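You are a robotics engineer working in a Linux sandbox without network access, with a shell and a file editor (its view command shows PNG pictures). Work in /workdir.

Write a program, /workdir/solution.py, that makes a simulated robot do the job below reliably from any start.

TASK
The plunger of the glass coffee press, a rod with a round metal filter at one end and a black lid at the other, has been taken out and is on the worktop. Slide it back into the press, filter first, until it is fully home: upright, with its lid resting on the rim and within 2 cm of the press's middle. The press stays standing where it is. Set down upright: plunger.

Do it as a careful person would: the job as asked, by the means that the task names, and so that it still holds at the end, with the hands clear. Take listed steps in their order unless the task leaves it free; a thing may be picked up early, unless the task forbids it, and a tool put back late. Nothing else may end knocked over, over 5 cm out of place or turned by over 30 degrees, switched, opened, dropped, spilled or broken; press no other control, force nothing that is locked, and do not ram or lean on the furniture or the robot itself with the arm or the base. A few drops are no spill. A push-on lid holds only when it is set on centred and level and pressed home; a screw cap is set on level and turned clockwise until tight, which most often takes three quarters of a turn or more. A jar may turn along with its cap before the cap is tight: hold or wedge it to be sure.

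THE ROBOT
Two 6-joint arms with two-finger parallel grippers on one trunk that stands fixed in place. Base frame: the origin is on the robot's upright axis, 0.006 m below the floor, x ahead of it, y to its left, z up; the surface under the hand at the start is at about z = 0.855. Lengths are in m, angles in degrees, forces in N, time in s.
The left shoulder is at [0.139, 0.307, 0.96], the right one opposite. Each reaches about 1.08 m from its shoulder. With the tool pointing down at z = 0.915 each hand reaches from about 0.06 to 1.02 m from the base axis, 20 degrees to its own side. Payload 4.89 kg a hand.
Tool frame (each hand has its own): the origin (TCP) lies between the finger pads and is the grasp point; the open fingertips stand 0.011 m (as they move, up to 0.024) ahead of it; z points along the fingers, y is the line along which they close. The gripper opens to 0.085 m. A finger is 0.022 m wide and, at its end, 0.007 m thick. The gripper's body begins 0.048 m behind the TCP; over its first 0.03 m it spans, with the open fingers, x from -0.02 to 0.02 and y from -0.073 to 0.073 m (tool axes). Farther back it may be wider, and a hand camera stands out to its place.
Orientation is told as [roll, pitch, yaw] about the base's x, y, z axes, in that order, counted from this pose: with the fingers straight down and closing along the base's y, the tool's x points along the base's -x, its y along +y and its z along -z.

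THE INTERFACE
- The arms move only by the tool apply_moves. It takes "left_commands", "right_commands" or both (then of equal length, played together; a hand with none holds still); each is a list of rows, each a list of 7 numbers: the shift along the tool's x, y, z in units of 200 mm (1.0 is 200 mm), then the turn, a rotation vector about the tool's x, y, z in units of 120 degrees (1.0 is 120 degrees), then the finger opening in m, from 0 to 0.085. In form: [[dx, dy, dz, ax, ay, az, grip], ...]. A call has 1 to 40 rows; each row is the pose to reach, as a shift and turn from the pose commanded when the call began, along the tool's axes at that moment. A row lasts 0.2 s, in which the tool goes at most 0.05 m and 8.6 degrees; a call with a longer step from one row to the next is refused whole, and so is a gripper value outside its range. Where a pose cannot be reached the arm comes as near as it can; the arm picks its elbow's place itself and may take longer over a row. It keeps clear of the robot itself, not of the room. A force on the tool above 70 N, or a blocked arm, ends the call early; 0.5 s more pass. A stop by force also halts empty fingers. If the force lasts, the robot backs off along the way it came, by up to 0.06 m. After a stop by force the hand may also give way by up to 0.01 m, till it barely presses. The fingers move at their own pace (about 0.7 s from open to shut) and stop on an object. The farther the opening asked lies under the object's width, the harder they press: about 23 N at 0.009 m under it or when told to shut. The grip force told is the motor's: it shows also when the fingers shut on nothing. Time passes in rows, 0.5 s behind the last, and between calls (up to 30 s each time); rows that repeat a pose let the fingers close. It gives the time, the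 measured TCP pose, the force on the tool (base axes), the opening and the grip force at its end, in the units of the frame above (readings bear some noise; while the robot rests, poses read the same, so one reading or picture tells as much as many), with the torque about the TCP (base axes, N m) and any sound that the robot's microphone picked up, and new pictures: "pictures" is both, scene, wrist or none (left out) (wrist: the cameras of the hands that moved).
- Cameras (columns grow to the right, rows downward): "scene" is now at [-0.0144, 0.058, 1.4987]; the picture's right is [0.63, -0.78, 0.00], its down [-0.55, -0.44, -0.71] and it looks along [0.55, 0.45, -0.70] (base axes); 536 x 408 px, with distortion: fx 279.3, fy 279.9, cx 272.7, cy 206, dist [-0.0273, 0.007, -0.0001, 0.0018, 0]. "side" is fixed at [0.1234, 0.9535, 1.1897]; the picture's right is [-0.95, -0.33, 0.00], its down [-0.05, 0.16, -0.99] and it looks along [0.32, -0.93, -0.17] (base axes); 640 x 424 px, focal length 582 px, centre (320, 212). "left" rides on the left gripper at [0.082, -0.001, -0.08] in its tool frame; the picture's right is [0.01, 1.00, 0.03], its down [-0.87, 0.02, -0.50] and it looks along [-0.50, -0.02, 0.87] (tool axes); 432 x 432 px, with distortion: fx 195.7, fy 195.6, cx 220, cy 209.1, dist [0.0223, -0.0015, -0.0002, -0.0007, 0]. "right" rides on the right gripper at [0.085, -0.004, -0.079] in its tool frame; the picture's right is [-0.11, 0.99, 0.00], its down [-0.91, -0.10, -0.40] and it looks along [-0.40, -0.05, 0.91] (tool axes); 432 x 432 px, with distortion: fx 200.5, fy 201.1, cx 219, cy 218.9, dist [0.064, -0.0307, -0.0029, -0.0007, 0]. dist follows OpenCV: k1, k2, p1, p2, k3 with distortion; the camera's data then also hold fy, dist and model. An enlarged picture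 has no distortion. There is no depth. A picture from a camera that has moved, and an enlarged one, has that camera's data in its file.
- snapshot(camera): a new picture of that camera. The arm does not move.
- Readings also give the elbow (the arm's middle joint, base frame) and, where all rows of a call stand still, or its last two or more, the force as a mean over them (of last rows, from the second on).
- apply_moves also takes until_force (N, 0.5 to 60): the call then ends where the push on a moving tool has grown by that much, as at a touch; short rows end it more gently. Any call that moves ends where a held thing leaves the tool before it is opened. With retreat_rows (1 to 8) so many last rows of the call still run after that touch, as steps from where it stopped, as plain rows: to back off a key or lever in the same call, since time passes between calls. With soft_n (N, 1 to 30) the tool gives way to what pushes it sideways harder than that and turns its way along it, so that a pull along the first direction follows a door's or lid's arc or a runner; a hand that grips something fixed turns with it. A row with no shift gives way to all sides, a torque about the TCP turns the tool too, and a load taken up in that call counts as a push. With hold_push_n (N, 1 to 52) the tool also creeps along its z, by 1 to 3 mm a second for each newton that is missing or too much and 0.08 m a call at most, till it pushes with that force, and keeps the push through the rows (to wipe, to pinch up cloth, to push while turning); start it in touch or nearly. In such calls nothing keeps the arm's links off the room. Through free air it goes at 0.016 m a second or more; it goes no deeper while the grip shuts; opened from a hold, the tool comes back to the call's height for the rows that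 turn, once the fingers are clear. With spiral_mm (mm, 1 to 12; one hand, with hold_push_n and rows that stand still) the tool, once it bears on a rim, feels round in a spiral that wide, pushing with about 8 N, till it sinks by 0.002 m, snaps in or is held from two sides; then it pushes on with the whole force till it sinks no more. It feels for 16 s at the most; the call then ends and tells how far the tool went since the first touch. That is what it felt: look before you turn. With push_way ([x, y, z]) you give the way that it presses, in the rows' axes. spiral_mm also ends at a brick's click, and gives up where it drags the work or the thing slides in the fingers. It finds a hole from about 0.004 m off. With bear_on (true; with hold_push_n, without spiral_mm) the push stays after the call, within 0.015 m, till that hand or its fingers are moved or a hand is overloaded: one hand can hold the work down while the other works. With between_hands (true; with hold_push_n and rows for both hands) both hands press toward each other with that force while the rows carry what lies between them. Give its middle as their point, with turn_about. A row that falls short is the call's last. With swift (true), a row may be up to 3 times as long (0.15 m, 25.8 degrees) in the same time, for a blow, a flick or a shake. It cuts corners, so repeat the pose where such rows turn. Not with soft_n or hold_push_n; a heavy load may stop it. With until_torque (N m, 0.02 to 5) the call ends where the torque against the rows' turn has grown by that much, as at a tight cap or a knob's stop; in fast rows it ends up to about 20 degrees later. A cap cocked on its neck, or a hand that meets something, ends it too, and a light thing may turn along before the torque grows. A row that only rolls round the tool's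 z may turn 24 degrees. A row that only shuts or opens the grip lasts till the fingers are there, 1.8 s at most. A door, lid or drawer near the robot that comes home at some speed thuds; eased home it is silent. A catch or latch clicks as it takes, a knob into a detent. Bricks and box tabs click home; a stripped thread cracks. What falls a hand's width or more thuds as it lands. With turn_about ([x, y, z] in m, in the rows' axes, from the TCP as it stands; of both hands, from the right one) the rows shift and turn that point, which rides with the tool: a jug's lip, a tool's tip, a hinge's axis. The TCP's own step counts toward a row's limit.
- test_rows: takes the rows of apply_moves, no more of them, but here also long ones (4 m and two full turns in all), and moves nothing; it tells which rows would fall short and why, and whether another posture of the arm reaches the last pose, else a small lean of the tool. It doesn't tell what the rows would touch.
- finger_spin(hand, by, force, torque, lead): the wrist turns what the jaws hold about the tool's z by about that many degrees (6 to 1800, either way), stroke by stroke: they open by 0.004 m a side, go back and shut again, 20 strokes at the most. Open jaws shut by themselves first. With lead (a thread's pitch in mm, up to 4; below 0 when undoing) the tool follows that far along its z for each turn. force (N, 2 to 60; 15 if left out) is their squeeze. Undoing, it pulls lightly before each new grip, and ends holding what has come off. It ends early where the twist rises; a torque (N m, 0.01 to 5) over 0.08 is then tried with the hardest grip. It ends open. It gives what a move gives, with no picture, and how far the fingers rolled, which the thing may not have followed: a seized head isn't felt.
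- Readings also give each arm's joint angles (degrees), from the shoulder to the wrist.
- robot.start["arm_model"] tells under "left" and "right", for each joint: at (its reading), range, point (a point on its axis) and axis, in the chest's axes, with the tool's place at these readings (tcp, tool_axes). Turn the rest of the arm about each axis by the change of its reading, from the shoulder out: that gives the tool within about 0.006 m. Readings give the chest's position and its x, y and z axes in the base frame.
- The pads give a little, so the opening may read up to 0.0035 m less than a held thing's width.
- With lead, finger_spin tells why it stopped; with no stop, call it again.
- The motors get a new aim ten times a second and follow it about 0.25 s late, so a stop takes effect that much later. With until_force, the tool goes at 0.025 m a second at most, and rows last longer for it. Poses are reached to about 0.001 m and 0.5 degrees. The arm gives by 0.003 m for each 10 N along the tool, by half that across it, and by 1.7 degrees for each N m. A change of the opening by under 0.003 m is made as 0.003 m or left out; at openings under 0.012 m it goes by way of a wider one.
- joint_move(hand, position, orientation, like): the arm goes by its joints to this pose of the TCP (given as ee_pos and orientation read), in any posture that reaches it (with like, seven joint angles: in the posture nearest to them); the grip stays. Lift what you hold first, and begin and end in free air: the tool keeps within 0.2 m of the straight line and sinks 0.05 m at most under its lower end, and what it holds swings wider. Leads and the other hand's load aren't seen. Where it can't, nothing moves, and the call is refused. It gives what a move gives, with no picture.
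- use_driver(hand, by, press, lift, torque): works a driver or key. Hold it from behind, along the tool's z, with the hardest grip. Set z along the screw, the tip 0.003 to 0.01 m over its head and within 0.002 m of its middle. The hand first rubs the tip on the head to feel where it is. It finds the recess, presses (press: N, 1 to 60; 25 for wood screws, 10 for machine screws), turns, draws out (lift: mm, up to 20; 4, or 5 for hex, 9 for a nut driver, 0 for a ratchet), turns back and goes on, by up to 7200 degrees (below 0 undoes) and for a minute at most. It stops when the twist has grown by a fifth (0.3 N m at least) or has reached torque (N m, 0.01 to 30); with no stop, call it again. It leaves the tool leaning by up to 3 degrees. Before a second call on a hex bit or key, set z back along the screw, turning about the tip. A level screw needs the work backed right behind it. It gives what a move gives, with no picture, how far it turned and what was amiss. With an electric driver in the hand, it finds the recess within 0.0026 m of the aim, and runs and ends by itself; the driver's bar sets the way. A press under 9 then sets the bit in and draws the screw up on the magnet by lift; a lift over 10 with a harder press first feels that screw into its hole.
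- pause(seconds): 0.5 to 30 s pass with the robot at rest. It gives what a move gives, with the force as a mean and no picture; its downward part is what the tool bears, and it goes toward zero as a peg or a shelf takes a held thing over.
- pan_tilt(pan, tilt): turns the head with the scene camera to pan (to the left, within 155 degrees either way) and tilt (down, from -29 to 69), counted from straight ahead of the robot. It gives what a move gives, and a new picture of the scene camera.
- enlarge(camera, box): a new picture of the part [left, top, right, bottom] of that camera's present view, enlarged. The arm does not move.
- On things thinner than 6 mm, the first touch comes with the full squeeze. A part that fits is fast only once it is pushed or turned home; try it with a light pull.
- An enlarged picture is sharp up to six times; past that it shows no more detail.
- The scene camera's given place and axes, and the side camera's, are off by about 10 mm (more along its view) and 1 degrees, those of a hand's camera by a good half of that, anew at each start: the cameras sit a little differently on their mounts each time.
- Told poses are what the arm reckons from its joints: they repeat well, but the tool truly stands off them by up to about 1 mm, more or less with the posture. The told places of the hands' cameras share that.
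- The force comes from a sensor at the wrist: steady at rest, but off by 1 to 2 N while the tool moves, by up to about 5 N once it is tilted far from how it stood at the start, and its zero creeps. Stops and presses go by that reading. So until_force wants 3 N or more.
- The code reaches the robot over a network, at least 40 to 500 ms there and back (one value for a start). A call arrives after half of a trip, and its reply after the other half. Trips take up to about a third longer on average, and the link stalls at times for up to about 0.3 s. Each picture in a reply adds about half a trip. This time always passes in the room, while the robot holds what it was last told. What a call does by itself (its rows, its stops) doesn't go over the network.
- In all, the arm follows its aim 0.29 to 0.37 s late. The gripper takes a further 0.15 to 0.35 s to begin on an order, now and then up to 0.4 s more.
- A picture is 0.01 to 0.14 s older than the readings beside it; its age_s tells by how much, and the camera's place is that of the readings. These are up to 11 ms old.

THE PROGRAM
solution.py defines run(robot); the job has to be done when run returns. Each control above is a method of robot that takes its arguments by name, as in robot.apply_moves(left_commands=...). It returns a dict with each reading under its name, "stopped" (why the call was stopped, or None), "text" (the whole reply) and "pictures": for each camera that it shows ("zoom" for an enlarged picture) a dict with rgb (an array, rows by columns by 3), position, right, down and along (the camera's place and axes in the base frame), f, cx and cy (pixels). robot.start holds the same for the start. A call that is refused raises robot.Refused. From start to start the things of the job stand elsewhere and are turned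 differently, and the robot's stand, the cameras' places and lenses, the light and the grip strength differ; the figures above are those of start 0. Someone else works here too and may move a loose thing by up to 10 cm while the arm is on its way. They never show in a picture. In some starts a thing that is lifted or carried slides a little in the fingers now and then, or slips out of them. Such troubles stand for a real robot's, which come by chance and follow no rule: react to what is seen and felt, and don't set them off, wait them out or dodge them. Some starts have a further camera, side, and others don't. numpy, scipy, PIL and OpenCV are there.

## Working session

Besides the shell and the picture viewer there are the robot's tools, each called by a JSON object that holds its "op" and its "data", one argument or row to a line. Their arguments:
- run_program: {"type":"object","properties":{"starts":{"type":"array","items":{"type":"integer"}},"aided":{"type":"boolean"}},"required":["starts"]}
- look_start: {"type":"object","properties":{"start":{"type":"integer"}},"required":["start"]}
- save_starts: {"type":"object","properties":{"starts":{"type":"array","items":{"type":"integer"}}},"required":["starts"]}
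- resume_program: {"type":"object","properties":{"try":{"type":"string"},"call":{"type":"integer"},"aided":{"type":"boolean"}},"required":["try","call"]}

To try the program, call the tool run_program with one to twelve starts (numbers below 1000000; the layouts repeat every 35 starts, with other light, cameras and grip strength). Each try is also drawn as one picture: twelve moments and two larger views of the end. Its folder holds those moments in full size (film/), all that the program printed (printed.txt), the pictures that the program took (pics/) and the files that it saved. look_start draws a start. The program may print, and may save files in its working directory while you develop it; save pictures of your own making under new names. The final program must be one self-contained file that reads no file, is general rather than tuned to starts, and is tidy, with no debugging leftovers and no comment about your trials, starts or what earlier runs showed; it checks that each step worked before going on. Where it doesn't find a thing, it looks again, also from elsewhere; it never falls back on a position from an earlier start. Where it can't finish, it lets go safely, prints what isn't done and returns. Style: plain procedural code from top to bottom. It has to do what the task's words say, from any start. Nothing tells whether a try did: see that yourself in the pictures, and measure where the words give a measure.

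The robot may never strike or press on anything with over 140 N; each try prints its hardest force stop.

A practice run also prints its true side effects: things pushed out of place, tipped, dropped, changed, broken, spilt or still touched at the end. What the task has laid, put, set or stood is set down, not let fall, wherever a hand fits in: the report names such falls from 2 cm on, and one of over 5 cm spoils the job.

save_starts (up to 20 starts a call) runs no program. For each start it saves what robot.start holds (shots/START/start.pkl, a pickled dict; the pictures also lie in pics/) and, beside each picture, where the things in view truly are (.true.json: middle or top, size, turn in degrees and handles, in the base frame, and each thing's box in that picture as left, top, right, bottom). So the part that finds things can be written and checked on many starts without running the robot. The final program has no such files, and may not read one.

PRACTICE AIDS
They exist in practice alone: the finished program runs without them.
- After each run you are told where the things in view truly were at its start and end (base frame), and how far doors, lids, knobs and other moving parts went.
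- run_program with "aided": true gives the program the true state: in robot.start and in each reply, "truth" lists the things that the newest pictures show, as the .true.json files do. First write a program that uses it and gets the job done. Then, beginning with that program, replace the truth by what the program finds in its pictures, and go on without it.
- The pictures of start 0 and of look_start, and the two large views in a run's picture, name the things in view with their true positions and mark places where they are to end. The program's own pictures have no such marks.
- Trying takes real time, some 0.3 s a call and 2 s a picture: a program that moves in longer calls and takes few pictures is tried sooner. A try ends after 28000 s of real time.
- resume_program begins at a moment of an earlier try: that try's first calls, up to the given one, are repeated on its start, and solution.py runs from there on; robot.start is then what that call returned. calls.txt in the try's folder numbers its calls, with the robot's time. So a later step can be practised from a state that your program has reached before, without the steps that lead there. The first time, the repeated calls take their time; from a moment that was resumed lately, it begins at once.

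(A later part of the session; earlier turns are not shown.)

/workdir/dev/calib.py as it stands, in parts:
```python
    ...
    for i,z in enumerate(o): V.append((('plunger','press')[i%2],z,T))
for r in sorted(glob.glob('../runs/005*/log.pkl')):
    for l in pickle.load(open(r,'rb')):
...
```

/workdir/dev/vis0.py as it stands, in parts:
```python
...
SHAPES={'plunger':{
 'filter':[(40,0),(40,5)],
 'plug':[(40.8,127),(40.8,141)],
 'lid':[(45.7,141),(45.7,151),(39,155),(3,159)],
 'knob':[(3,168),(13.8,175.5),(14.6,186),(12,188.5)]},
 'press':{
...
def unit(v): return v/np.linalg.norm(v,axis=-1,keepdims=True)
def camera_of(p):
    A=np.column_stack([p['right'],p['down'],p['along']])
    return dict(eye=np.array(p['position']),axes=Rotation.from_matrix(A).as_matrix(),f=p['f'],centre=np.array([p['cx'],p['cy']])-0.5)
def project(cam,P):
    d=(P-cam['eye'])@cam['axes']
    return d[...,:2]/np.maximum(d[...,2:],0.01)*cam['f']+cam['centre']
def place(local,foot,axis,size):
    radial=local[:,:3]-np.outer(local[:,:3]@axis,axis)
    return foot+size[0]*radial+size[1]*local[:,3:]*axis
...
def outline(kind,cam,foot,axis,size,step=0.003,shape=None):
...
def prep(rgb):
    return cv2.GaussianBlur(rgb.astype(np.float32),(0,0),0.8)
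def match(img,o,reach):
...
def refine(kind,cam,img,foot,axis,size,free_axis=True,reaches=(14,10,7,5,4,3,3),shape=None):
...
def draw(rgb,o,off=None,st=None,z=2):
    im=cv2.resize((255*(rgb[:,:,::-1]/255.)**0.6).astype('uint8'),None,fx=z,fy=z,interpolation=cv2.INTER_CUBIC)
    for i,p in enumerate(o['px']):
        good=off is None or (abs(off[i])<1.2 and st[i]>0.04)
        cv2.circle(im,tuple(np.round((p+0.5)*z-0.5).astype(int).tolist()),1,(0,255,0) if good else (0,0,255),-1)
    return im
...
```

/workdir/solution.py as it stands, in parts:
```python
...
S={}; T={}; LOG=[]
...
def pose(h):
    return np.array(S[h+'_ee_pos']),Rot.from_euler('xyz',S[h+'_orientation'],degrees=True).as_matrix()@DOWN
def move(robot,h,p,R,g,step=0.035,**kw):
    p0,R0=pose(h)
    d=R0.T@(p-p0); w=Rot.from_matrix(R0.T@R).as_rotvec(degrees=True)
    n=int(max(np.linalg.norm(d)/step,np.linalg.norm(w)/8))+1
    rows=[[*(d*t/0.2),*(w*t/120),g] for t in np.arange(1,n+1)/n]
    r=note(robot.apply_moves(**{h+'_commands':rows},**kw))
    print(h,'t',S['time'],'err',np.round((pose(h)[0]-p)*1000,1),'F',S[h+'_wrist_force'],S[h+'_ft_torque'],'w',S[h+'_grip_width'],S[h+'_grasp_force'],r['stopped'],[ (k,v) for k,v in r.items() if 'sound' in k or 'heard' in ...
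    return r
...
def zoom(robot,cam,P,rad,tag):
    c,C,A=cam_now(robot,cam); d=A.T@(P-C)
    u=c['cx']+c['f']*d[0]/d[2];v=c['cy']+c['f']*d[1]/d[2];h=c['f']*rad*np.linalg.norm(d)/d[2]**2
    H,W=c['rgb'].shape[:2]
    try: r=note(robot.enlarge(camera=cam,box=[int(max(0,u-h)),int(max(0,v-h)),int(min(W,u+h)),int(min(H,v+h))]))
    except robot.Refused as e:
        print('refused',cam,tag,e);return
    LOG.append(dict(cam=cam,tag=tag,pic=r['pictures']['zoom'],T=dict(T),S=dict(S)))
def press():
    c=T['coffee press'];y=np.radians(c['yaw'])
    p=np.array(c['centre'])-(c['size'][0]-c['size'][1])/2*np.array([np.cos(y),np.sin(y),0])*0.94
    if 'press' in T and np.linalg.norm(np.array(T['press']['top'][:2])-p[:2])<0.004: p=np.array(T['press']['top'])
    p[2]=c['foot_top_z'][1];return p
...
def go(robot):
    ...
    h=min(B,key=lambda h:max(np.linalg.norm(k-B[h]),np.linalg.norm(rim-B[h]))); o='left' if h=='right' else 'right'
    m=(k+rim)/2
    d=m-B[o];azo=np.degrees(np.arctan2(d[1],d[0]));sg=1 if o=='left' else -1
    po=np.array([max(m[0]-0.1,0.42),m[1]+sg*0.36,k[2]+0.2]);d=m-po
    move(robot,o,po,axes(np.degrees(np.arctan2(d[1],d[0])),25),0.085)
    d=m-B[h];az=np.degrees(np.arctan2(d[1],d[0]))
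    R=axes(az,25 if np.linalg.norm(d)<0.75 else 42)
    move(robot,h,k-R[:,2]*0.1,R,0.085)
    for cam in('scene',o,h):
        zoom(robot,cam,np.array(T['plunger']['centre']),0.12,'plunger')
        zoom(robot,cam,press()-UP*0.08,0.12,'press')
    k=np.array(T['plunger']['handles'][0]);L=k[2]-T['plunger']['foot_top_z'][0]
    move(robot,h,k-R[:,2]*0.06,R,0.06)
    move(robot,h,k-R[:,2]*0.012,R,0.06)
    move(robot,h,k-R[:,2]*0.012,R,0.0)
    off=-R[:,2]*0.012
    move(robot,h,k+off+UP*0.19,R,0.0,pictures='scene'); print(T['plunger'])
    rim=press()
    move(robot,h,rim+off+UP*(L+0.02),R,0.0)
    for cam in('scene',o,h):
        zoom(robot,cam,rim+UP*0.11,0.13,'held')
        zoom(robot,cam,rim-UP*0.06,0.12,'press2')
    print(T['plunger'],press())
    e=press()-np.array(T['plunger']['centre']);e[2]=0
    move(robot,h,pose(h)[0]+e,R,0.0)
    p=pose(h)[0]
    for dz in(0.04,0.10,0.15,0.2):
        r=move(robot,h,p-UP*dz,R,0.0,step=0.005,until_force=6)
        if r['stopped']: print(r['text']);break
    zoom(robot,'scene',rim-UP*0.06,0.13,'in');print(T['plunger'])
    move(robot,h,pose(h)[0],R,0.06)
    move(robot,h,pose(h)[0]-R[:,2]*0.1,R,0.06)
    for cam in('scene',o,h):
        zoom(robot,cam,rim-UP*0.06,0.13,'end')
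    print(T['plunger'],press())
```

View /workdir/pics/a.png

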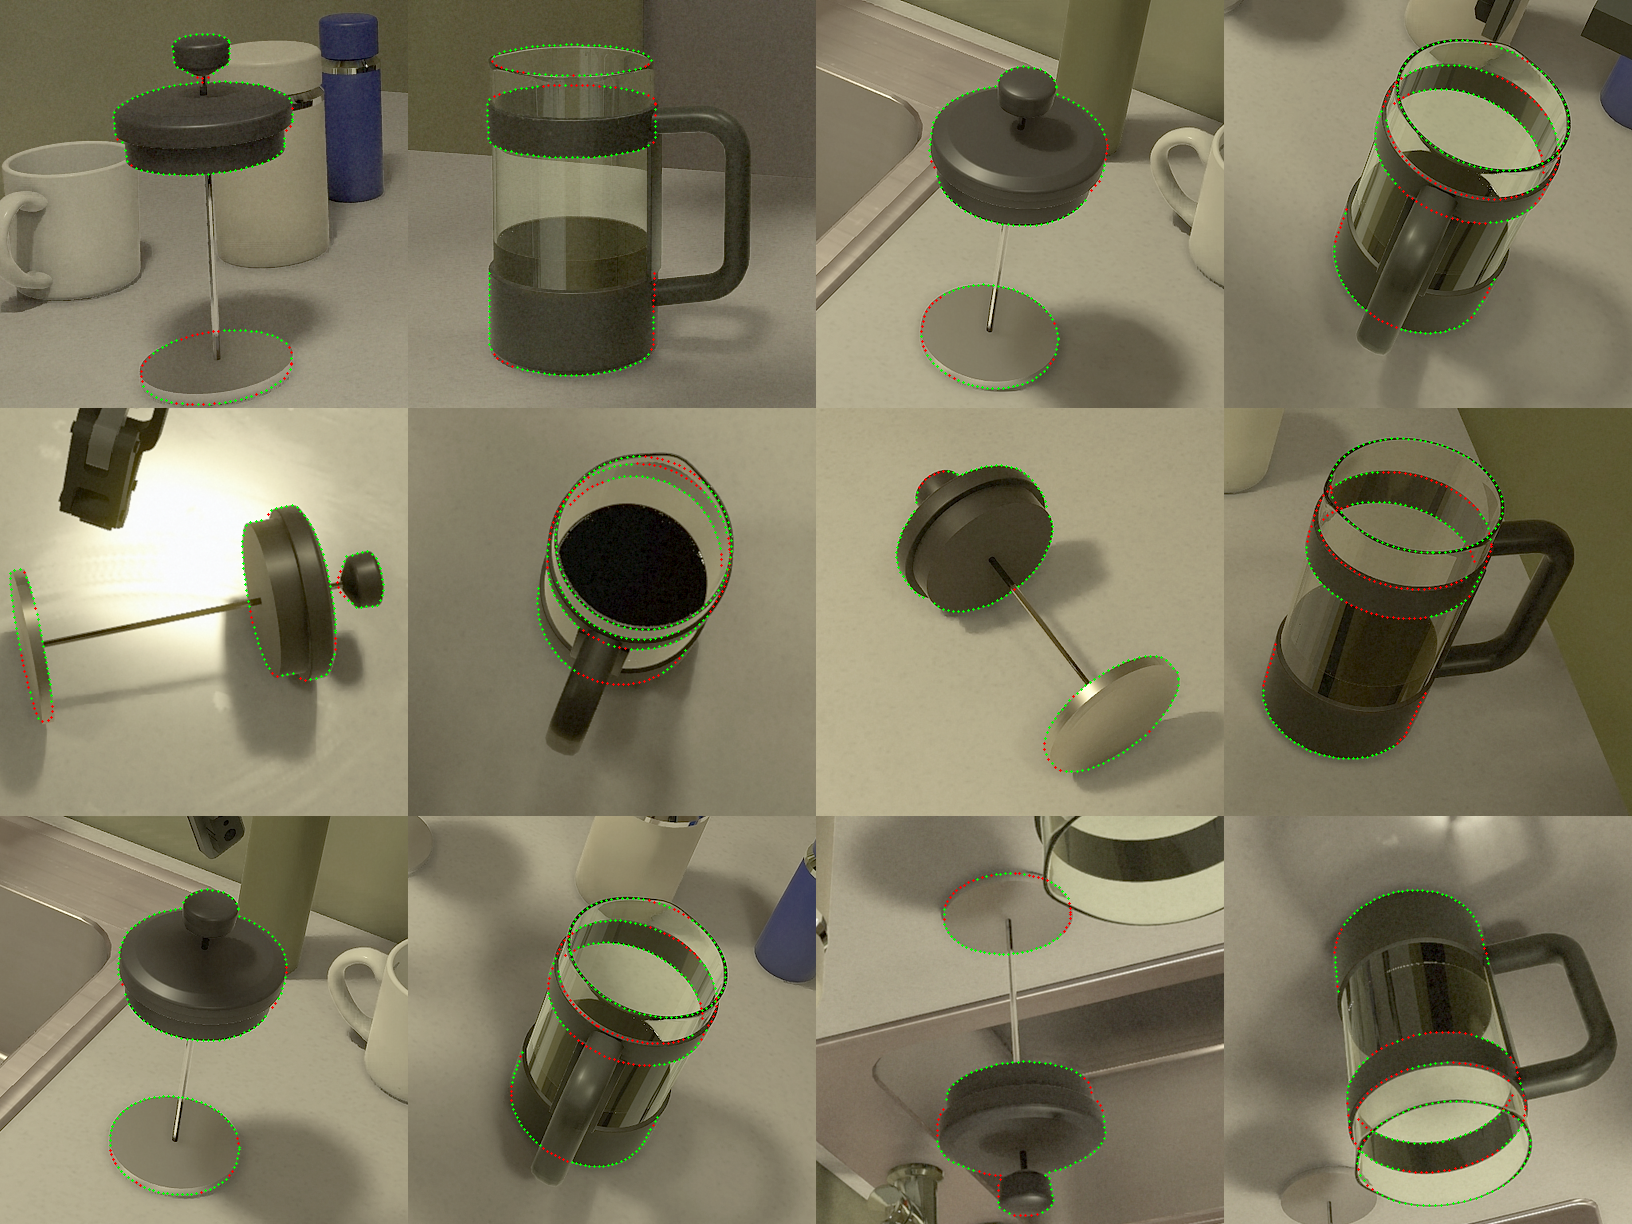

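```bash
cd /workdir; python - <<'E'
s=open('solution.py').read()
i=s.index("    for cam in('scene',o,h):\n        zoom(robot,cam,np.array(T['plunger']['centre'])")
s=s[:i]+'''    for cam in('scene',o,h):
        zoom(robot,cam,np.array(T['plunger']['centre']),0.12,'plunger')
        if cam!=h: zoom(robot,cam,press()-UP*0.08,0.12,'press')
    k=np.array(T['plunger']['handles'][0]);L=k[2]-T['plunger']['foot_top_z'][0]
    off=-R[:,2]*0.007
    move(robot,h,k-R[:,2]*0.06,R,0.06)
    move(robot,h,k+off,R,0.06)
    move(robot,h,k+off,R,0.0)
    def st(tag):
        t=T['plunger'];print(tag,S['time'],'slide',np.round((np.array(t['handles'][0])-pose(h)[0]+off)*1000),'tilt',t['tilt'],'w',S[h+'_grip_width'],S[h+'_grasp_force'])
    for z in(0.03,0.19):
        r=move(robot,h,k+off+UP*z,R,0.0,pictures='wrist'); st('lift')
        if S[h+'_grip_width']<0.02 or r['stopped']: return
    rim=press()
    r=move(robot,h,rim+off+UP*(L+0.03),R,0.0)
    for cam in('scene',o,h):
        zoom(robot,cam,rim+UP*0.12,0.13,'held')
        zoom(robot,cam,rim-UP*0.06,0.12,'press2')
    st('over')
    if S[h+'_grip_width']<0.02 or r['stopped']: return
    t=T['plunger'];c=np.array(t['centre']);f=c+(c-t['handles'][0])*1.09
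    e=press()-f;e[2]=0
    move(robot,h,pose(h)[0]+e,R,0.0)
    p=pose(h)[0]
    r=move(robot,h,p-UP*0.2,R,0.0,step=0.0051,until_force=6)
    zoom(robot,'scene',rim-UP*0.06,0.13,'in');st('in');print('above home',round(T['plunger']['foot_top_z'][1]-rim[2]-0.048,3))
    if T['plunger']['foot_top_z'][1]-rim[2]>0.1: return
    move(robot,h,pose(h)[0],R,0.06)
    move(robot,h,pose(h)[0]-R[:,2]*0.1,R,0.06)
    for cam in('scene',o,h):
        zoom(robot,cam,rim-UP*0.06,0.13,'end')
'''
a=s.index("    print(h,'t'");b=s.index("\n",a)
s=s[:a]+"    if r['stopped'] or 'heard' in r: print(S['time'],str(r['stopped'])[:90],r.get('heard'),np.round((pose(h)[0]-p)*1000,1))"+s[b:]
open('solution.py','w').write(s)
E
cp solution.py dev/aided.py
```

```text
(no output)
```

{"op": "run_program", "data": {
  "starts": [1,2,3,4,6,7,8,9,10,11],
  "aided": true
}}

```text
start 1: the program ran to its end; ended at 39 s after 27 calls; force stops 0; side effects: none; picture: runs/006_start1/film.png
truly, at the start (base frame, m): plunger middle [0.838, 0.08, 0.966], turned 42.0 degrees; coffee press middle [0.894, -0.073, 0.952], turned 179.0 degrees; canister lid middle [1.0, 0.187, 1.009], turned 118.0 degrees
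truly, at the end (base frame, m): plunger middle [0.919, -0.074, 0.987], turned 41.0 degrees; coffee press middle [0.894, -0.073, 0.952], turned 179.0 degrees; canister lid middle [1.0, 0.187, 1.009], turned 118.0 degrees; cocoa canister middle [1.0, 0.187, 0.94], turned 118.0 degrees; mug middle [1.166, 0.006, 0.916], turned 97.0 degrees; top brewing unit drawer middle [0.925, 0.083, 0.753], slid to 0.0 (shut 0.0, open 0.451)
truly, parts that move: top brewing unit drawer slides from 0 (shut) to 451 (open) mm: 0 at the start, 0 to 0 on the way, 0 at the end
lift 15.2 slide [ 0. -0.  0.] tilt 0 w 0.0297 56.8
lift 17.4 slide [ 0. -0.  0.] tilt 0 w 0.0297 56.1
over 19.7 slide [-0. -1. -0.] tilt 0 w 0.0297 56.9
32.9 stopped in row 37 (right hand): the force on the tool changed by as much as was asked; the None [ 0.  -0.1 26.8]
in 32.9 slide [ 0. -0.  0.] tilt 0 w 0.0297 56.7
above home 0.001

start 2: the program ran to its end; ended at 42 s after 27 calls; force stops 0; side effects: none; picture: runs/006_start2/film.png
truly, at the start (base frame, m): plunger middle [0.517, -0.004, 0.981], turned 16.0 degrees; press top [0.336, -0.17, 0.895], turned 47.0 degrees; flask cap middle [0.652, 0.067, 1.11], turned -102.0 degrees; vacuum flask middle [0.652, 0.067, 0.993], turned -102.0 degrees; coffee press middle [0.353, -0.151, 0.967], turned 47.0 degrees; mug middle [0.707, -0.045, 0.932], turned 90.0 degrees
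truly, at the end (base frame, m): plunger middle [0.335, -0.172, 1.002], turned 13.0 degrees; coffee press middle [0.352, -0.151, 0.967], turned 47.0 degrees; flask cap middle [0.652, 0.067, 1.11], turned -102.0 degrees; tap spout middle [0.653, 0.584, 1.145], turned to 0.0 degrees (shut 0.0, open 60.0); vacuum flask middle [0.652, 0.067, 0.993], turned -102.0 degrees
truly, parts that move: tap spout turns from 0 (shut) to 60 (open) degrees: 0 at the start, 0 to 0 on the way, 0 at the end; top brewing unit drawer slides from 0 (shut) to 457 (open) mm: 0 at the start, 0 to 0 on the way, 0 at the end
lift 16.9 slide [ 0. -1. -0.] tilt 0 w 0.0296 75.9
lift 19.1 slide [-0. -0. -0.] tilt 0 w 0.0296 75.8
over 22.0 slide [-0. -0.  0.] tilt 0 w 0.0296 75.3
35.1 stopped in row 34 (right hand): the force on the tool changed by as much as was asked; the None [-0.8 -0.5 38.9]
in 35.1 slide [-4. -3.  1.] tilt 2 w 0.0296 75.2
above home 0.019

start 3: the program ran to its end; ended at 32 s after 27 calls; force stops 0; side effects: none; picture: runs/006_start3/film.png
truly, at the start (base frame, m): plunger middle [0.472, 0.114, 0.975], turned 24.0 degrees; press top [0.592, -0.059, 0.89], turned -156.0 degrees; canister lid middle [0.673, 0.275, 1.019], turned -170.0 degrees; coffee press middle [0.568, -0.069, 0.961], turned -156.0 degrees; cocoa canister middle [0.673, 0.275, 0.949], turned -170.0 degrees; flask cap middle [0.787, 0.135, 1.103], turned 126.0 degrees; mug middle [0.748, -0.009, 0.923], turned 92.0 degrees; vacuum flask middle [0.787, 0.135, 0.987], turned 126.0 degrees; tap spout middle [0.71, 0.693, 1.138], turned to 0.0 degrees (shut 0.0, open 60.0)
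truly, at the end (base frame, m): plunger middle [0.592, -0.057, 0.996], turned 24.0 degrees; press top [0.592, -0.059, 0.89], turned -156.0 degrees; coffee press middle [0.568, -0.069, 0.961], turned -156.0 degrees; flask cap middle [0.787, 0.135, 1.103], turned 126.0 degrees; mug middle [0.748, -0.009, 0.923], turned 92.0 degrees; canister lid middle [0.673, 0.275, 1.019], turned -170.0 degrees; vacuum flask middle [0.787, 0.135, 0.987], turned 126.0 degrees; cocoa canister middle [0.673, 0.275, 0.949], turned -170.0 degrees; top brewing unit drawer middle [0.515, -0.009, 0.761], slid to 0.0 (shut 0.0, open 0.453); tap spout middle [0.71, 0.693, 1.138], turned to 0.0 degrees (shut 0.0, open 60.0)
truly, parts that move: tap spout turns from 0 (shut) to 60 (open) degrees: 0 at the start, 0 to 0 on the way, 0 at the end; top brewing unit drawer slides from 0 (shut) to 453 (open) mm: 0 at the start, 0 to 0 on the way, 0 at the end
lift 12.5 slide [ 0.  0. -0.] tilt 1 w 0.0296 60.2
lift 14.4 slide [-0.  0. -0.] tilt 1 w 0.0296 60.0
over 16.7 slide [ 1.  1. -1.] tilt 1 w 0.0296 61.0
27.9 stopped in row 37 (right hand): the force on the tool changed by as much as was asked; the None [ 0.6  0.9 24.5]
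in 27.9 slide [-0.  0.  0.] tilt 0 w 0.0296 60.7
above home 0.001

start 4: the program ran to its end; ended at 29 s after 27 calls; force stops 0; side effects: none; picture: runs/006_start4/film.png
truly, at the start (base frame, m): plunger middle [0.314, 0.122, 0.944], turned -94.0 degrees; canister lid middle [0.661, -0.203, 0.987], turned 137.0 degrees; cocoa canister middle [0.661, -0.203, 0.919], turned 137.0 degrees; tap spout middle [0.636, 0.643, 1.105], turned to 0.0 degrees (shut 0.0, open 60.0); coffee press middle [0.396, -0.076, 0.931], turned -12.0 degrees; tap lever middle [0.712, 0.591, 0.917], turned to -0.0 degrees (shut 0.0, open 40.0); mug middle [0.722, 0.033, 0.895], turned 93.0 degrees
truly, at the end (base frame, m): plunger middle [0.371, -0.07, 0.965], turned -95.0 degrees; coffee press middle [0.396, -0.076, 0.931], turned -12.0 degrees; canister lid middle [0.661, -0.203, 0.987], turned 137.0 degrees; cocoa canister middle [0.661, -0.203, 0.919], turned 137.0 degrees; top brewing unit drawer middle [0.46, -0.05, 0.734], slid to 0.0 (shut 0.0, open 0.445)
truly, parts that move: tap spout turns from 0 (shut) to 60 (open) degrees: 0 at the start, 0 to 0 on the way, 0 at the end; tap lever turns from 0 (shut) to 40 (open) degrees: -0 at the start, -0 to -0 on the way, -0 at the end; top brewing unit drawer slides from 0 (shut) to 445 (open) mm: 0 at the start, 0 to 0 on the way, 0 at the end
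lift 11.9 slide [-0.  0.  0.] tilt 0 w 0.0292 62.0
lift 13.7 slide [-1.  1. -0.] tilt 0 w 0.0292 61.9
over 15.7 slide [-1.  1.  0.] tilt 0 w 0.0292 61.7
25.8 stopped in row 37 (left hand): the force on the tool changed by as much as was asked; the  None [ 0.1 -0.3 27.8]
in 25.8 slide [-1.  1.  0.] tilt 0 w 0.0292 62.3
above home 0.0

start 6: the program ran to its end; ended at 42 s after 27 calls; force stops 0; side effects: none; picture: runs/006_start6/film.png
truly, at the start (base frame, m): plunger middle [0.323, 0.067, 0.941], turned -116.0 degrees; press top [0.488, -0.149, 0.857], turned -70.0 degrees; coffee press middle [0.497, -0.173, 0.927], turned -70.0 degrees; mug middle [0.616, 0.013, 0.889], turned 91.0 degrees
truly, at the end (base frame, m): plunger middle [0.49, -0.148, 0.962], turned -116.0 degrees; press top [0.488, -0.149, 0.857], turned -70.0 degrees; coffee press middle [0.497, -0.173, 0.927], turned -70.0 degrees; mug middle [0.616, 0.013, 0.889], turned 91.0 degrees; top brewing unit drawer middle [0.501, -0.057, 0.73], slid to 0.0 (shut 0.0, open 0.447); tap spout middle [0.701, 0.631, 1.102], turned to 0.0 degrees (shut 0.0, open 60.0)
truly, parts that move: tap spout turns from 0 (shut) to 60 (open) degrees: 0 at the start, 0 to 0 on the way, 0 at the end; top brewing unit drawer slides from 0 (shut) to 447 (open) mm: 0 at the start, 0 to 0 on the way, 0 at the end
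lift 16.6 slide [-0.  0. -0.] tilt 0 w 0.0293 37.1
lift 18.9 slide [ 0.  0. -0.] tilt 0 w 0.0293 36.3
over 21.7 slide [ 0.  0. -0.] tilt 0 w 0.0293 36.7
35.2 stopped in row 37 (right hand): the force on the tool changed by as much as was asked; the None [ 0.5  0.1 28.7]
in 35.2 slide [-0.  1.  0.] tilt 0 w 0.0293 36.7
above home 0.001

start 7: the program ran to its end; ended at 28 s after 27 calls; force stops 0; side effects: none; picture: runs/006_start7/film.png
truly, at the start (base frame, m): plunger middle [0.292, -0.097, 0.96], turned -117.0 degrees; coffee press middle [0.53, -0.294, 0.946], turned -17.0 degrees; flask cap middle [0.67, -0.163, 0.994], turned -109.0 degrees; mug middle [0.708, -0.266, 0.911], turned 86.0 degrees; vacuum flask middle [0.67, -0.163, 0.927], turned -109.0 degrees
truly, at the end (base frame, m): plunger middle [0.506, -0.287, 0.982], turned -117.0 degrees; coffee press middle [0.53, -0.294, 0.946], turned -17.0 degrees; flask cap middle [0.67, -0.163, 0.994], turned -109.0 degrees; vacuum flask middle [0.67, -0.163, 0.927], turned -109.0 degrees; mug middle [0.708, -0.266, 0.911], turned 86.0 degrees
truly, parts that move: top brewing unit drawer slides from 0 (shut) to 456 (open) mm: 0 at the start, 0 to 0 on the way, 0 at the end
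lift 11.1 slide [-1. -0. -0.] tilt 1 w 0.0295 44.3
lift 12.8 slide [-1. -1.  1.] tilt 1 w 0.0295 45.1
over 15.4 slide [-0.  0.  0.] tilt 0 w 0.0295 45.3
24.9 stopped in row 37 (right hand): the force on the tool changed by as much as was asked; the None [ 0.6  0.5 25.2]
in 24.9 slide [-0. -0.  0.] tilt 1 w 0.0295 44.8
above home 0.003

start 8: the program ran to its end; ended at 29 s after 27 calls; force stops 0; side effects: none; picture: runs/006_start8/film.png
truly, at the start (base frame, m): plunger middle [0.438, 0.254, 0.972], turned 111.0 degrees; tap spout middle [0.663, 0.692, 1.135], turned to 0.0 degrees (shut 0.0, open 60.0); flask cap middle [0.535, 0.366, 1.005], turned -179.0 degrees; tap lever middle [0.739, 0.637, 0.943], turned to -0.0 degrees (shut 0.0, open 40.0); vacuum flask middle [0.535, 0.366, 0.938], turned -179.0 degrees; coffee press middle [0.418, 0.104, 0.958], turned 24.0 degrees; canister lid middle [0.706, 0.263, 1.015], turned 44.0 degrees; flask cap middle [0.67, 0.022, 1.006], turned 25.0 degrees; cocoa canister middle [0.706, 0.263, 0.946], turned 44.0 degrees; vacuum flask middle [0.67, 0.022, 0.934], turned 25.0 degrees
truly, at the end (base frame, m): plunger middle [0.396, 0.094, 0.993], turned 111.0 degrees; coffee press middle [0.418, 0.104, 0.958], turned 24.0 degrees; flask cap middle [0.535, 0.366, 1.005], turned -179.0 degrees; flask cap middle [0.67, 0.022, 1.006], turned 25.0 degrees; vacuum flask middle [0.535, 0.366, 0.938], turned -179.0 degrees; canister lid middle [0.706, 0.263, 1.015], turned 44.0 degrees; vacuum flask middle [0.67, 0.022, 0.934], turned 25.0 degrees; cocoa canister middle [0.706, 0.263, 0.946], turned 44.0 degrees
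truly, parts that move: tap spout turns from 0 (shut) to 60 (open) degrees: 0 at the start, 0 to 0 on the way, 0 at the end; tap lever turns from 0 (shut) to 40 (open) degrees: -0 at the start, -0 to -0 on the way, -0 at the end; top brewing unit drawer slides from 0 (shut) to 455 (open) mm: 0 at the start, 0 to 0 on the way, 0 at the end
lift 12.2 slide [-0. -1.  0.] tilt 0 w 0.0296 55.1
lift 13.9 slide [-1. -0.  1.] tilt 0 w 0.0296 56.2
over 15.7 slide [-1. -1.  0.] tilt 0 w 0.0296 56.0
25.6 stopped in row 37 (left hand): the force on the tool changed by as much as was asked; the  None [ 1.3  0.3 26.4]
in 25.6 slide [-1. -1.  1.] tilt 0 w 0.0296 55.7
above home 0.002

start 9: the program ran to its end; ended at 29 s after 27 calls; force stops 0; side effects: none; picture: runs/006_start9/film.png
truly, at the start (base frame, m): plunger middle [0.572, 0.146, 0.934], turned 26.0 degrees; flask cap middle [0.741, 0.304, 0.979], turned 119.0 degrees; flask cap middle [0.759, 0.18, 0.966], turned -68.0 degrees; vacuum flask middle [0.741, 0.304, 0.898], turned 119.0 degrees; vacuum flask middle [0.759, 0.18, 0.902], turned -68.0 degrees; canister lid middle [0.693, -0.258, 0.976], turned 96.0 degrees; coffee press middle [0.457, -0.098, 0.92], turned 122.0 degrees; cocoa canister middle [0.693, -0.258, 0.909], turned 96.0 degrees; mug middle [0.626, 0.005, 0.886], turned 87.0 degrees; tap spout middle [0.74, 0.603, 1.091], turned to 0.0 degrees (shut 0.0, open 60.0); tap lever middle [0.809, 0.544, 0.907], turned to 0.0 degrees (shut 0.0, open 40.0); top brewing unit drawer middle [0.499, -0.057, 0.727], slid to 0.0 (shut 0.0, open 0.437)
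truly, at the end (base frame, m): plunger middle [0.468, -0.119, 0.954], turned 26.0 degrees; coffee press middle [0.456, -0.098, 0.92], turned 122.0 degrees; mug middle [0.626, 0.005, 0.886], turned 87.0 degrees; canister lid middle [0.693, -0.258, 0.976], turned 96.0 degrees; cocoa canister middle [0.693, -0.258, 0.909], turned 96.0 degrees; top brewing unit drawer middle [0.499, -0.057, 0.727], slid to 0.0 (shut 0.0, open 0.437)
truly, parts that move: tap spout turns from 0 (shut) to 60 (open) degrees: 0 at the start, 0 to 0 on the way, 0 at the end; tap lever turns from 0 (shut) to 40 (open) degrees: 0 at the start, 0 to 0 on the way, 0 at the end; top brewing unit drawer slides from 0 (shut) to 437 (open) mm: 0 at the start, 0 to 0 on the way, 0 at the end
lift 11.2 slide [-0. -1.  1.] tilt 0 w 0.0284 23.6
lift 13.1 slide [ 0. -1. -0.] tilt 0 w 0.0284 24.1
over 15.8 slide [ 1. -0.  1.] tilt 0 w 0.0284 23.8
25.5 stopped in row 37 (left hand): the force on the tool changed by as much as was asked; the  None [-0.4 -0.5 30.2]
in 25.5 slide [ 1. -1. -0.] tilt 0 w 0.0284 23.7
above home -0.001

start 10: the program ran to its end; ended at 30 s after 27 calls; force stops 0; side effects: none; picture: runs/006_start10/film.png
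truly, at the start (base frame, m): plunger middle [0.795, 0.051, 0.951], turned -38.0 degrees; press top [0.648, -0.049, 0.867], turned -84.0 degrees; flask cap middle [0.794, 0.204, 0.986], turned -86.0 degrees; canister lid middle [0.928, -0.208, 0.994], turned -53.0 degrees; coffee press middle [0.651, -0.074, 0.937], turned -84.0 degrees; cocoa canister middle [0.928, -0.208, 0.925], turned -53.0 degrees; travel mug middle [0.794, 0.204, 0.921], turned -86.0 degrees; flask cap middle [0.925, 0.121, 0.985], turned 104.0 degrees
truly, at the end (base frame, m): plunger middle [0.648, -0.049, 0.972], turned -38.0 degrees; coffee press middle [0.651, -0.074, 0.937], turned -84.0 degrees; flask cap middle [0.794, 0.204, 0.986], turned -86.0 degrees; travel mug middle [0.794, 0.204, 0.921], turned -86.0 degrees; flask cap middle [0.925, 0.121, 0.985], turned 104.0 degrees; canister lid middle [0.928, -0.208, 0.994], turned -53.0 degrees; vacuum flask middle [0.925, 0.121, 0.914], turned 104.0 degrees; top brewing unit drawer middle [0.781, -0.012, 0.739], slid to 0.0 (shut 0.0, open 0.45)
truly, parts that move: top brewing unit drawer slides from 0 (shut) to 450 (open) mm: 0 at the start, 0 to 0 on the way, 0 at the end; second brewing unit drawer slides from 0 (shut) to 450 (open) mm: 0 at the start, 0 to 0 on the way, 0 at the end
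lift 11.5 slide [ 0. -0.  0.] tilt 0 w 0.0292 96.4
lift 13.4 slide [-0. -0.  0.] tilt 0 w 0.0292 97.0
over 15.5 slide [-0. -0.  0.] tilt 0 w 0.0292 96.4
26.1 stopped in row 38 (left hand): the force on the tool changed by as much as was asked; the  None [ 0.2  0.6 25.6]
in 26.1 slide [-0.  0.  1.] tilt 0 w 0.0292 96.7
above home 0.001

start 11: the program ran to its end; ended at 31 s after 27 calls; force stops 0; side effects: none; picture: runs/006_start11/film.png
truly, at the start (base frame, m): plunger middle [0.361, 0.14, 0.934], turned 133.0 degrees; bag of sugar middle [0.712, -0.206, 0.903], turned 8.0 degrees; coffee press middle [0.448, -0.118, 0.92], turned -23.0 degrees; mug middle [0.721, 0.084, 0.886], turned 92.0 degrees; tap spout middle [0.687, 0.64, 1.092], turned to 0.0 degrees (shut 0.0, open 60.0); top brewing unit drawer middle [0.499, -0.042, 0.726], slid to 0.0 (shut 0.0, open 0.44)
truly, at the end (base frame, m): plunger middle [0.424, -0.109, 0.954], turned 133.0 degrees; coffee press middle [0.446, -0.116, 0.92], turned -23.0 degrees; tap spout middle [0.687, 0.64, 1.092], turned to 0.0 degrees (shut 0.0, open 60.0); bag of sugar middle [0.712, -0.206, 0.903], turned 8.0 degrees; top brewing unit drawer middle [0.499, -0.042, 0.726], slid to 0.0 (shut 0.0, open 0.44)
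truly, parts that move: tap spout turns from 0 (shut) to 60 (open) degrees: 0 at the start, 0 to 0 on the way, 0 at the end; top brewing unit drawer slides from 0 (shut) to 440 (open) mm: 0 at the start, 0 to 0 on the way, 0 at the end
lift 12.8 slide [1. 1. 0.] tilt 1 w 0.0286 68.3
lift 14.6 slide [1. 1. 0.] tilt 0 w 0.0286 69.1
over 17.1 slide [ 1.  0. -0.] tilt 1 w 0.0286 68.4
27.4 stopped in row 37 (right hand): the force on the tool changed by as much as was asked; the None [ 0.5  0.5 28.5]
in 27.4 slide [-1. -1.  4.] tilt 2 w 0.0286 68.5
above home 0.004
```

```bash
cd /workdir/dev; sed -i "s#runs/005\*/log#runs/00[56]*/log#; s#    print(kind,round(s,3).*##" calib.py; python calib.py; cat > calib2.py <<'E'
from vis0 import *
import pickle,copy,scipy.sparse as sp
F=pickle.load(open('F.pkl','rb'))
SHAPES['press']['foot']=[(44,0.5),(45,2),(45,46)]
for kind in('plunger','press'):
    V=[[camera_of(z),prep(z['rgb']),foot,axis,size] for k,z,foot,axis,size,q in F if k==kind and q>0.45]
    shape={k:np.array(v,float) for k,v in SHAPES[kind].items()};sh0=copy.deepcopy(shape)
    idx={};n=0
    for k in shape: idx[k]=n;n+=2*len(shape[k])
    for it in range(8):
        H=np.zeros((n,n));g=np.zeros(n);qs=[];per=[]
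        for v in V:
            cam,img,foot,axis,size=v
            foot,axis=refine(kind,cam,img,foot,axis,size,reaches=(4,3),shape=shape);v[2:4]=foot,axis
            o=outline(kind,cam,foot,axis,size,step=0.002,shape=shape);off,st=match(img,o,4)
            w=np.clip((st-0.02)/0.06,0,1)/np.sqrt(1+(off/(1.5 if it<3 else 0.6))**2);qs.append(((abs(off)<1.2)&(st>0.04)).mean())
            f=lambda loc,ft,ax:((project(cam,place(loc,ft,ax,size))-o['px'])*o['normal']).sum(1)
            Jp=np.column_stack([f(o['local'],foot+e*1e-3,axis) for e in np.eye(3)]+[f(o['local'],foot,unit(axis+e*5e-3)) for e in np.eye(3)])
            dr=f(o['local']+np.column_stack([unit(o['local'][:,:3]),np.zeros(len(w))])*1e-3,foot,axis);dh=f(o['local']+[0,0,0,1e-3],foot,axis)
            J=np.zeros((len(w),n));r=np.arange(len(w));b=np.array([idx[p] for p in o['part']])
            for vv,ww in((o['v0'],1-o['w']),(o['v1'],o['w'])):
                J[r,b+2*vv]+=dr*ww;J[r,b+2*vv+1]+=dh*ww
            J*=w[:,None];Jp*=w[:,None];y=off*w
            P=Jp@np.linalg.solve(Jp.T@Jp+1e-3*np.eye(6),Jp.T@np.column_stack([J,y]))
            J=J-P[:,:-1];y=y-P[:,-1];H+=J.T@J;g+=J.T@y;per.append((size[0],J.T@J,J.T@y))
        x=np.concatenate([shape[k].ravel() for k in shape]);x0=np.concatenate([sh0[k].ravel() for k in shape])
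        lam=np.full(n,3.)
        if kind=='plunger': lam[idx['filter']+1]=1e5;lam[idx['knob']+7]=1e5
        else: lam[idx['foot']+1]=1e5;lam[idx['rim']+1]=1e5
        x=x+np.linalg.solve(H+np.diag(lam),g+lam*(x0-x))
        for k in shape: shape[k]=x[idx[k]:idx[k]+2*len(shape[k])].reshape(-1,2)
        print(kind,len(V),np.mean(qs).round(3),np.min(qs).round(2))
    print({k:v.round(1).tolist() for k,v in shape.items()})
    for nm,sel in(('small',lambda s:s<1.005),('large',lambda s:s>1.02)):
        print(nm,np.linalg.solve(sum(p[1] for p in per if sel(p[0]))+np.diag(lam),sum(p[2] for p in per if sel(p[0]))).round(1))
E
python calib2.py
```

```text
plunger 43 0.738 0.63
plunger 43 0.828 0.62
plunger 43 0.84 0.64
plunger 43 0.843 0.66
plunger 43 0.839 0.65
plunger 43 0.837 0.65
plunger 43 0.837 0.64
plunger 43 0.839 0.64
{'filter': [[39.4, -0.0], [40.6, 7.2]], 'plug': [[40.8, 126.9], [40.6, 141.0]], 'lid': [[45.2, 142.1], [45.2, 152.1], [39.4, 155.7], [3.0, 159.0]], 'knob': [[2.6, 168.9], [13.7, 175.7], [14.4, 186.6], [12.2, 188.5]]}
small [-0.3 -0.  -0.1  0.5 -0.   0.2 -0.1 -0.  -0.   0.1 -0.   0.2  0.1  0.1
  0.   0.   0.   0.1 -0.1 -0.  -0.   0.1  0.1 -0. ]
large [ 0.3  0.   0.1 -0.1  0.1 -0.2 -0.  -0.   0.1 -0.   0.1  0.  -0.1  0.1
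  0.   0.  -0.1  0.2  0.1 -0.   0.   0.   0.1 -0. ]
press 30 0.629 0.45
press 30 0.702 0.55
press 30 0.763 0.56
press 30 0.772 0.58
press 30 0.772 0.58
press 30 0.768 0.58
press 30 0.767 0.58
press 30 0.766 0.57
{'foot': [[43.9, 0.5], [46.0, 2.6], [46.2, 46.2]], 'band': [[45.6, 118.8], [45.8, 137.0]], 'hole_low': [[42.7, 117.7]], 'hole_high': [[43.5, 139.0]], 'glass': [[45.0, 46.0], [43.3, 161.0]], 'rim': [[42.6, 160.5]]}
small [-0.4 -0.  -0.1 -0.  -0.   0.2  0.1  0.2 -0.   0.  -0.1  0.2  0.2  0.2
  0.   0.   0.   0.   0.  -0. ]
large [ 0.2  0.   0.  -0.   0.   0.  -0.  -0.1  0.  -0.   0.  -0.1 -0.  -0.1
  0.   0.   0.   0.  -0.   0. ]
```

```bash
cd /workdir/dev; cat > t.py <<'E'
from vis0 import *
import pickle
F=pickle.load(open('F.pkl','rb'))
sh={'filter': [[40, -0.0], [40, 6]], 'plug': [[40.8, 126.9], [40.6, 141.0]], 'lid': [[45.2, 142.1], [45.2, 152.1], [39.4, 155.7], [3.0, 159.0]], 'knob': [[2.6, 168.9], [13.7, 175.7], [14.4, 186.6], [12.2, 188.5]]}
sp={'foot': [[43.9, 0.5], [46.0, 2.6], [46.2, 46.2]], 'band': [[45.6, 118.8], [45.8, 137.0]], 'hole_low': [[42.7, 117.7]], 'hole_high': [[43.5, 139.0]], 'glass': [[45.0, 46.0], [43.3, 161.0]], 'rim': [[42.6, 160.5]]}
ims=[]
for kind,z,foot,axis,size,q in [f for f in F if f[0]=='plunger'][0:40:5]+[f for f in F if f[0]=='press'][0:12:3]:
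    cam=camera_of(z);img=prep(z['rgb']);s=sh if kind=='plunger' else sp
    foot,axis=refine(kind,cam,img,foot,axis,size,shape=s,reaches=(4,3,3))
    o=outline(kind,cam,foot,axis,size,shape=s);off,st=match(img,o,3)
    im=draw(z['rgb'],o,off,st,3);c=project(cam,foot+axis*(0.003 if kind=='plunger' else 0.14))*3;h=int(o['k'][0]*0.056*3)
    ims.append(cv2.resize(cv2.getRectSubPix(im,(2*h,int(1.6*h)),tuple(c.tolist())),(390,312)))
cv2.imwrite('../pics/a.png',np.vstack([np.hstack(ims[i:i+4]) for i in range(0,len(ims),4)]))
E
python t.py
```

```text
(no output)
```

View /workdir/pics/a.png

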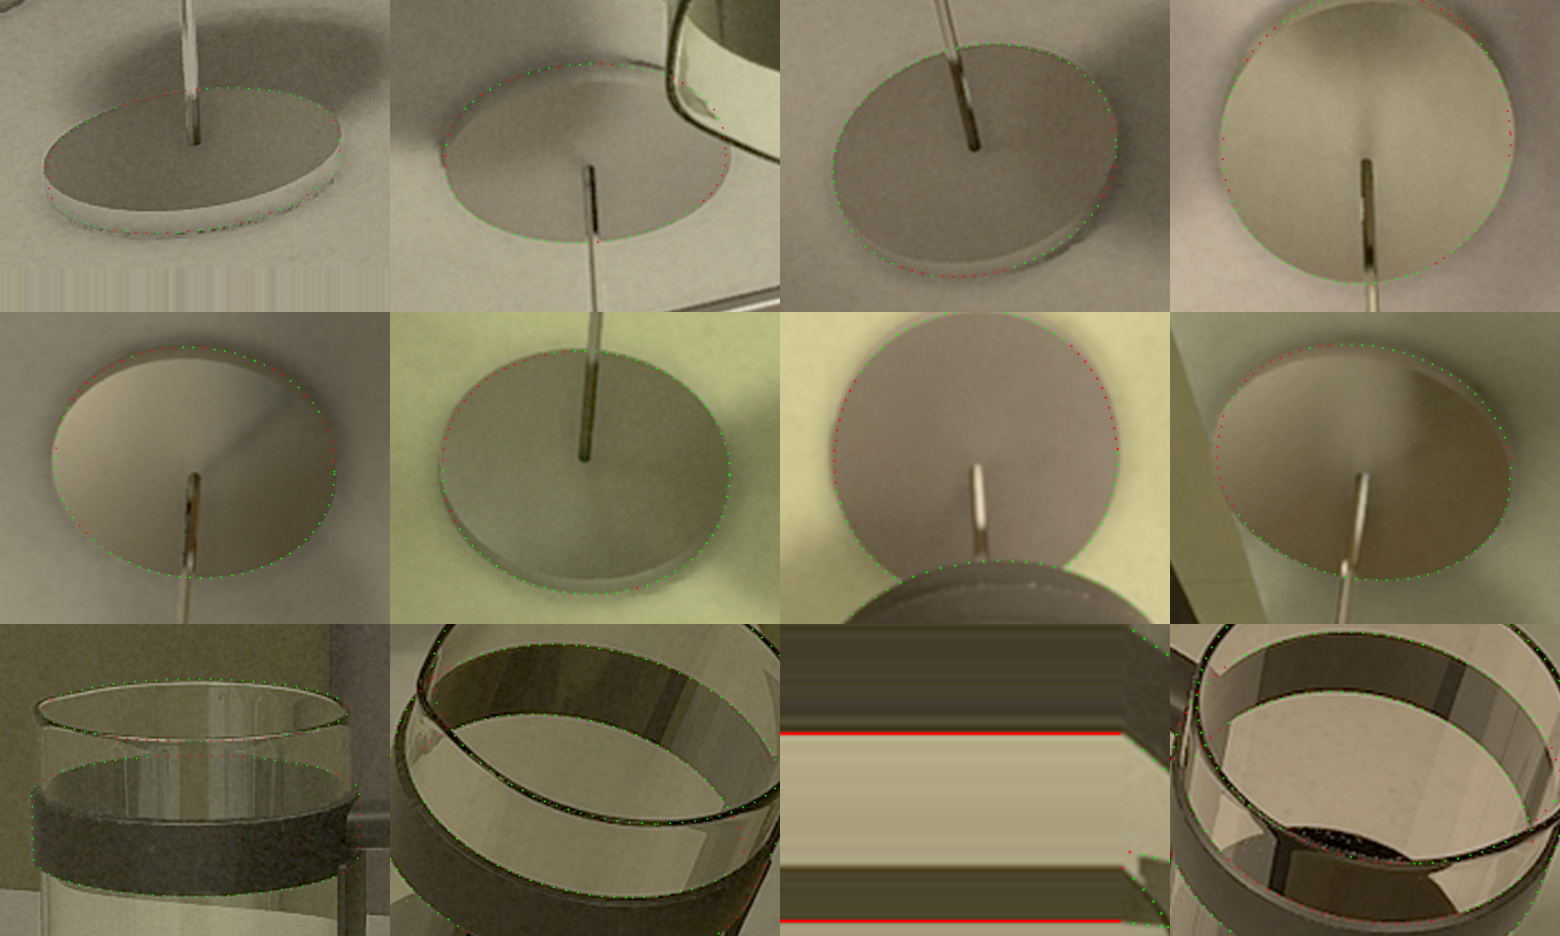

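```bash
cd /workdir; cat > solution.py <<'E'
def run(robot):
    def show(r): print({k:(v if k!='pictures' else {a:(b['rgb'].shape,b['position'],b['along'],b['f'],b['cx'],b['cy']) for a,b in v.items()}) for k,v in r.items() if not k.startswith(('left_','right_','chest')) and (k!='text' or len(v)<600)})
    show(robot.test_rows(left_commands=[[0,0,-0.5,0,0,0,0.08],[-0.5,0,-0.5,0,0,0.5,0.08]]))
    show(robot.test_rows(left_commands=[[0,0,-0.5,0,0,0,0.08],[-3.5,0,-0.5,0,0,0.5,0.08]]))
    show(robot.test_rows(left_commands=[[0,-1.8,0,0,0,0,0.08]]))
    show(robot.test_rows(left_commands=[[0,0,0,0,0,1.4,0.08]]))
    show(robot.test_rows(left_commands=[[1.2,0,0,0,0,0,0.08]]))
    show(robot.pan_tilt(pan=10,tilt=40))
    show(robot.snapshot(camera='left'))
    show(robot.enlarge(camera='left',box=[0,0,432,432]))
    show(robot.enlarge(camera='scene',box=[0,0,536,408]))
    for b in ([-20,-20,100,100],[100.5,100.5,120,120]):
        try: show(robot.enlarge(camera='scene',box=b))
        except robot.Refused as e: print('refused',e)
    show(robot.pause(seconds=1))
E
```

```text
(no output)
```

{"op": "run_program", "data": {
  "starts": [54],
  "aided": false
}}

```text
start 54: the program ran to its end; ended at 7 s after 12 calls; force stops 0; side effects: none; picture: runs/007_start54/film.png
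truly, at the start (base frame, m): plunger middle [0.432, 0.025, 0.928], turned 135.0 degrees; coffee press middle [0.483, -0.302, 0.967], turned -94.0 degrees
truly, at the end (base frame, m): plunger middle [0.432, 0.025, 0.928], turned 135.0 degrees; coffee press middle [0.483, -0.302, 0.967], turned -94.0 degrees
{'stopped': None, 'text': 'every row is in reach', 'every row is in reach': '', 'pictures': {}}
{'stopped': None, 'text': 'left hand would fall short: row 2 (row 2: joint 3 at its end (1 is at the shoulder); short by 0.508 m and 44.0 degrees; no clear posture reaches the last pose from here)', 'left hand would fall short': 'row 2 (row 2: joint 3 at its end (1 is at the shoulder); short by 0.508 m and 44.0 degrees; no clear posture reaches the last pose from here)', 'pictures': {}}
{'stopped': None, 'text': 'left hand would fall short: row 1 (row 1: joint 3 at its end (1 is at the shoulder); short by 0.109 m and 0.0 degrees; no clear posture reaches the last pose from here)', 'left hand would fall short': 'row 1 (row 1: joint 3 at its end (1 is at the shoulder); short by 0.109 m and 0.0 degrees; no clear posture reaches the last pose from here)', 'pictures': {}}
{'stopped': None, 'text': 'every row is in reach', 'every row is in reach': '', 'pictures': {}}
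{'stopped': None, 'text': 'every row is in reach', 'every row is in reach': '', 'pictures': {}}
{'stopped': None, 'time': 2.8, 'head pan, tilt': [10.0, 40.1], 'pictures': {'scene': ((408, 536, 3), array([0.0091, 0.0167, 1.5065]), array([ 0.7536,  0.1326, -0.6438]), 283.7, 263.4, 216.2)}}
{'stopped': None, 'text': 'taken', 'taken': '', 'pictures': {'left': ((432, 432, 3), array([ 0.3077, -0.0283,  1.2786]), array([ 0.4823, -0.0537, -0.8743]), 202.7, 229.0, 213.4)}}
{'stopped': None, 'text': '0.99 times; it has an f, cx and cy of its own', '0.99 times; it has an f, cx and cy of its own': '', 'pictures': {'zoom': ((432, 432, 3), array([ 0.3077, -0.0282,  1.2787]), array([ 0.4823, -0.0537, -0.8743]), 200.8, 229.6, 214.5)}}
{'stopped': None, 'text': '0.96 times; it has an f, cx and cy of its own', '0.96 times; it has an f, cx and cy of its own': '', 'pictures': {'zoom': ((408, 536, 3), array([0.0091, 0.0167, 1.5065]), array([ 0.7537,  0.1327, -0.6437]), 271.4, 263.7, 214.8)}}
refused -20 is not a number from 0 to 536
{'stopped': None, 'text': '14.46 times; it has an f, cx and cy of its own', '14.46 times; it has an f, cx and cy of its own': '', 'pictures': {'zoom': ((408, 536, 3), array([0.0091, 0.0167, 1.5065]), array([ 0.7537,  0.1327, -0.6437]), 4103.5, 2528.0, 1765.5)}}
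{'stopped': None, 'time': 6.5, 'head pan, tilt': [10.0, 40.1], 'pictures': {}}
```

```bash
cd /workdir; head -4 runs/007_start54/printed.txt
```

```text
{'stopped': None, 'text': 'every row is in reach', 'every row is in reach': '', 'pictures': {}}
{'stopped': None, 'text': 'left hand would fall short: row 2 (row 2: joint 3 at its end (1 is at the shoulder); short by 0.508 m and 44.0 degrees; no clear posture reaches the last pose from here)', 'left hand would fall short': 'row 2 (row 2: joint 3 at its end (1 is at the shoulder); short by 0.508 m and 44.0 degrees; no clear posture reaches the last pose from here)', 'pictures': {}}
{'stopped': None, 'text': 'left hand would fall short: row 1 (row 1: joint 3 at its end (1 is at the shoulder); short by 0.109 m and 0.0 degrees; no clear posture reaches the last pose from here)', 'left hand would fall short': 'row 1 (row 1: joint 3 at its end (1 is at the shoulder); short by 0.109 m and 0.0 degrees; no clear posture reaches the last pose from here)', 'pictures': {}}
{'stopped': None, 'text': 'every row is in reach', 'every row is in reach': '', 'pictures': {}}
```

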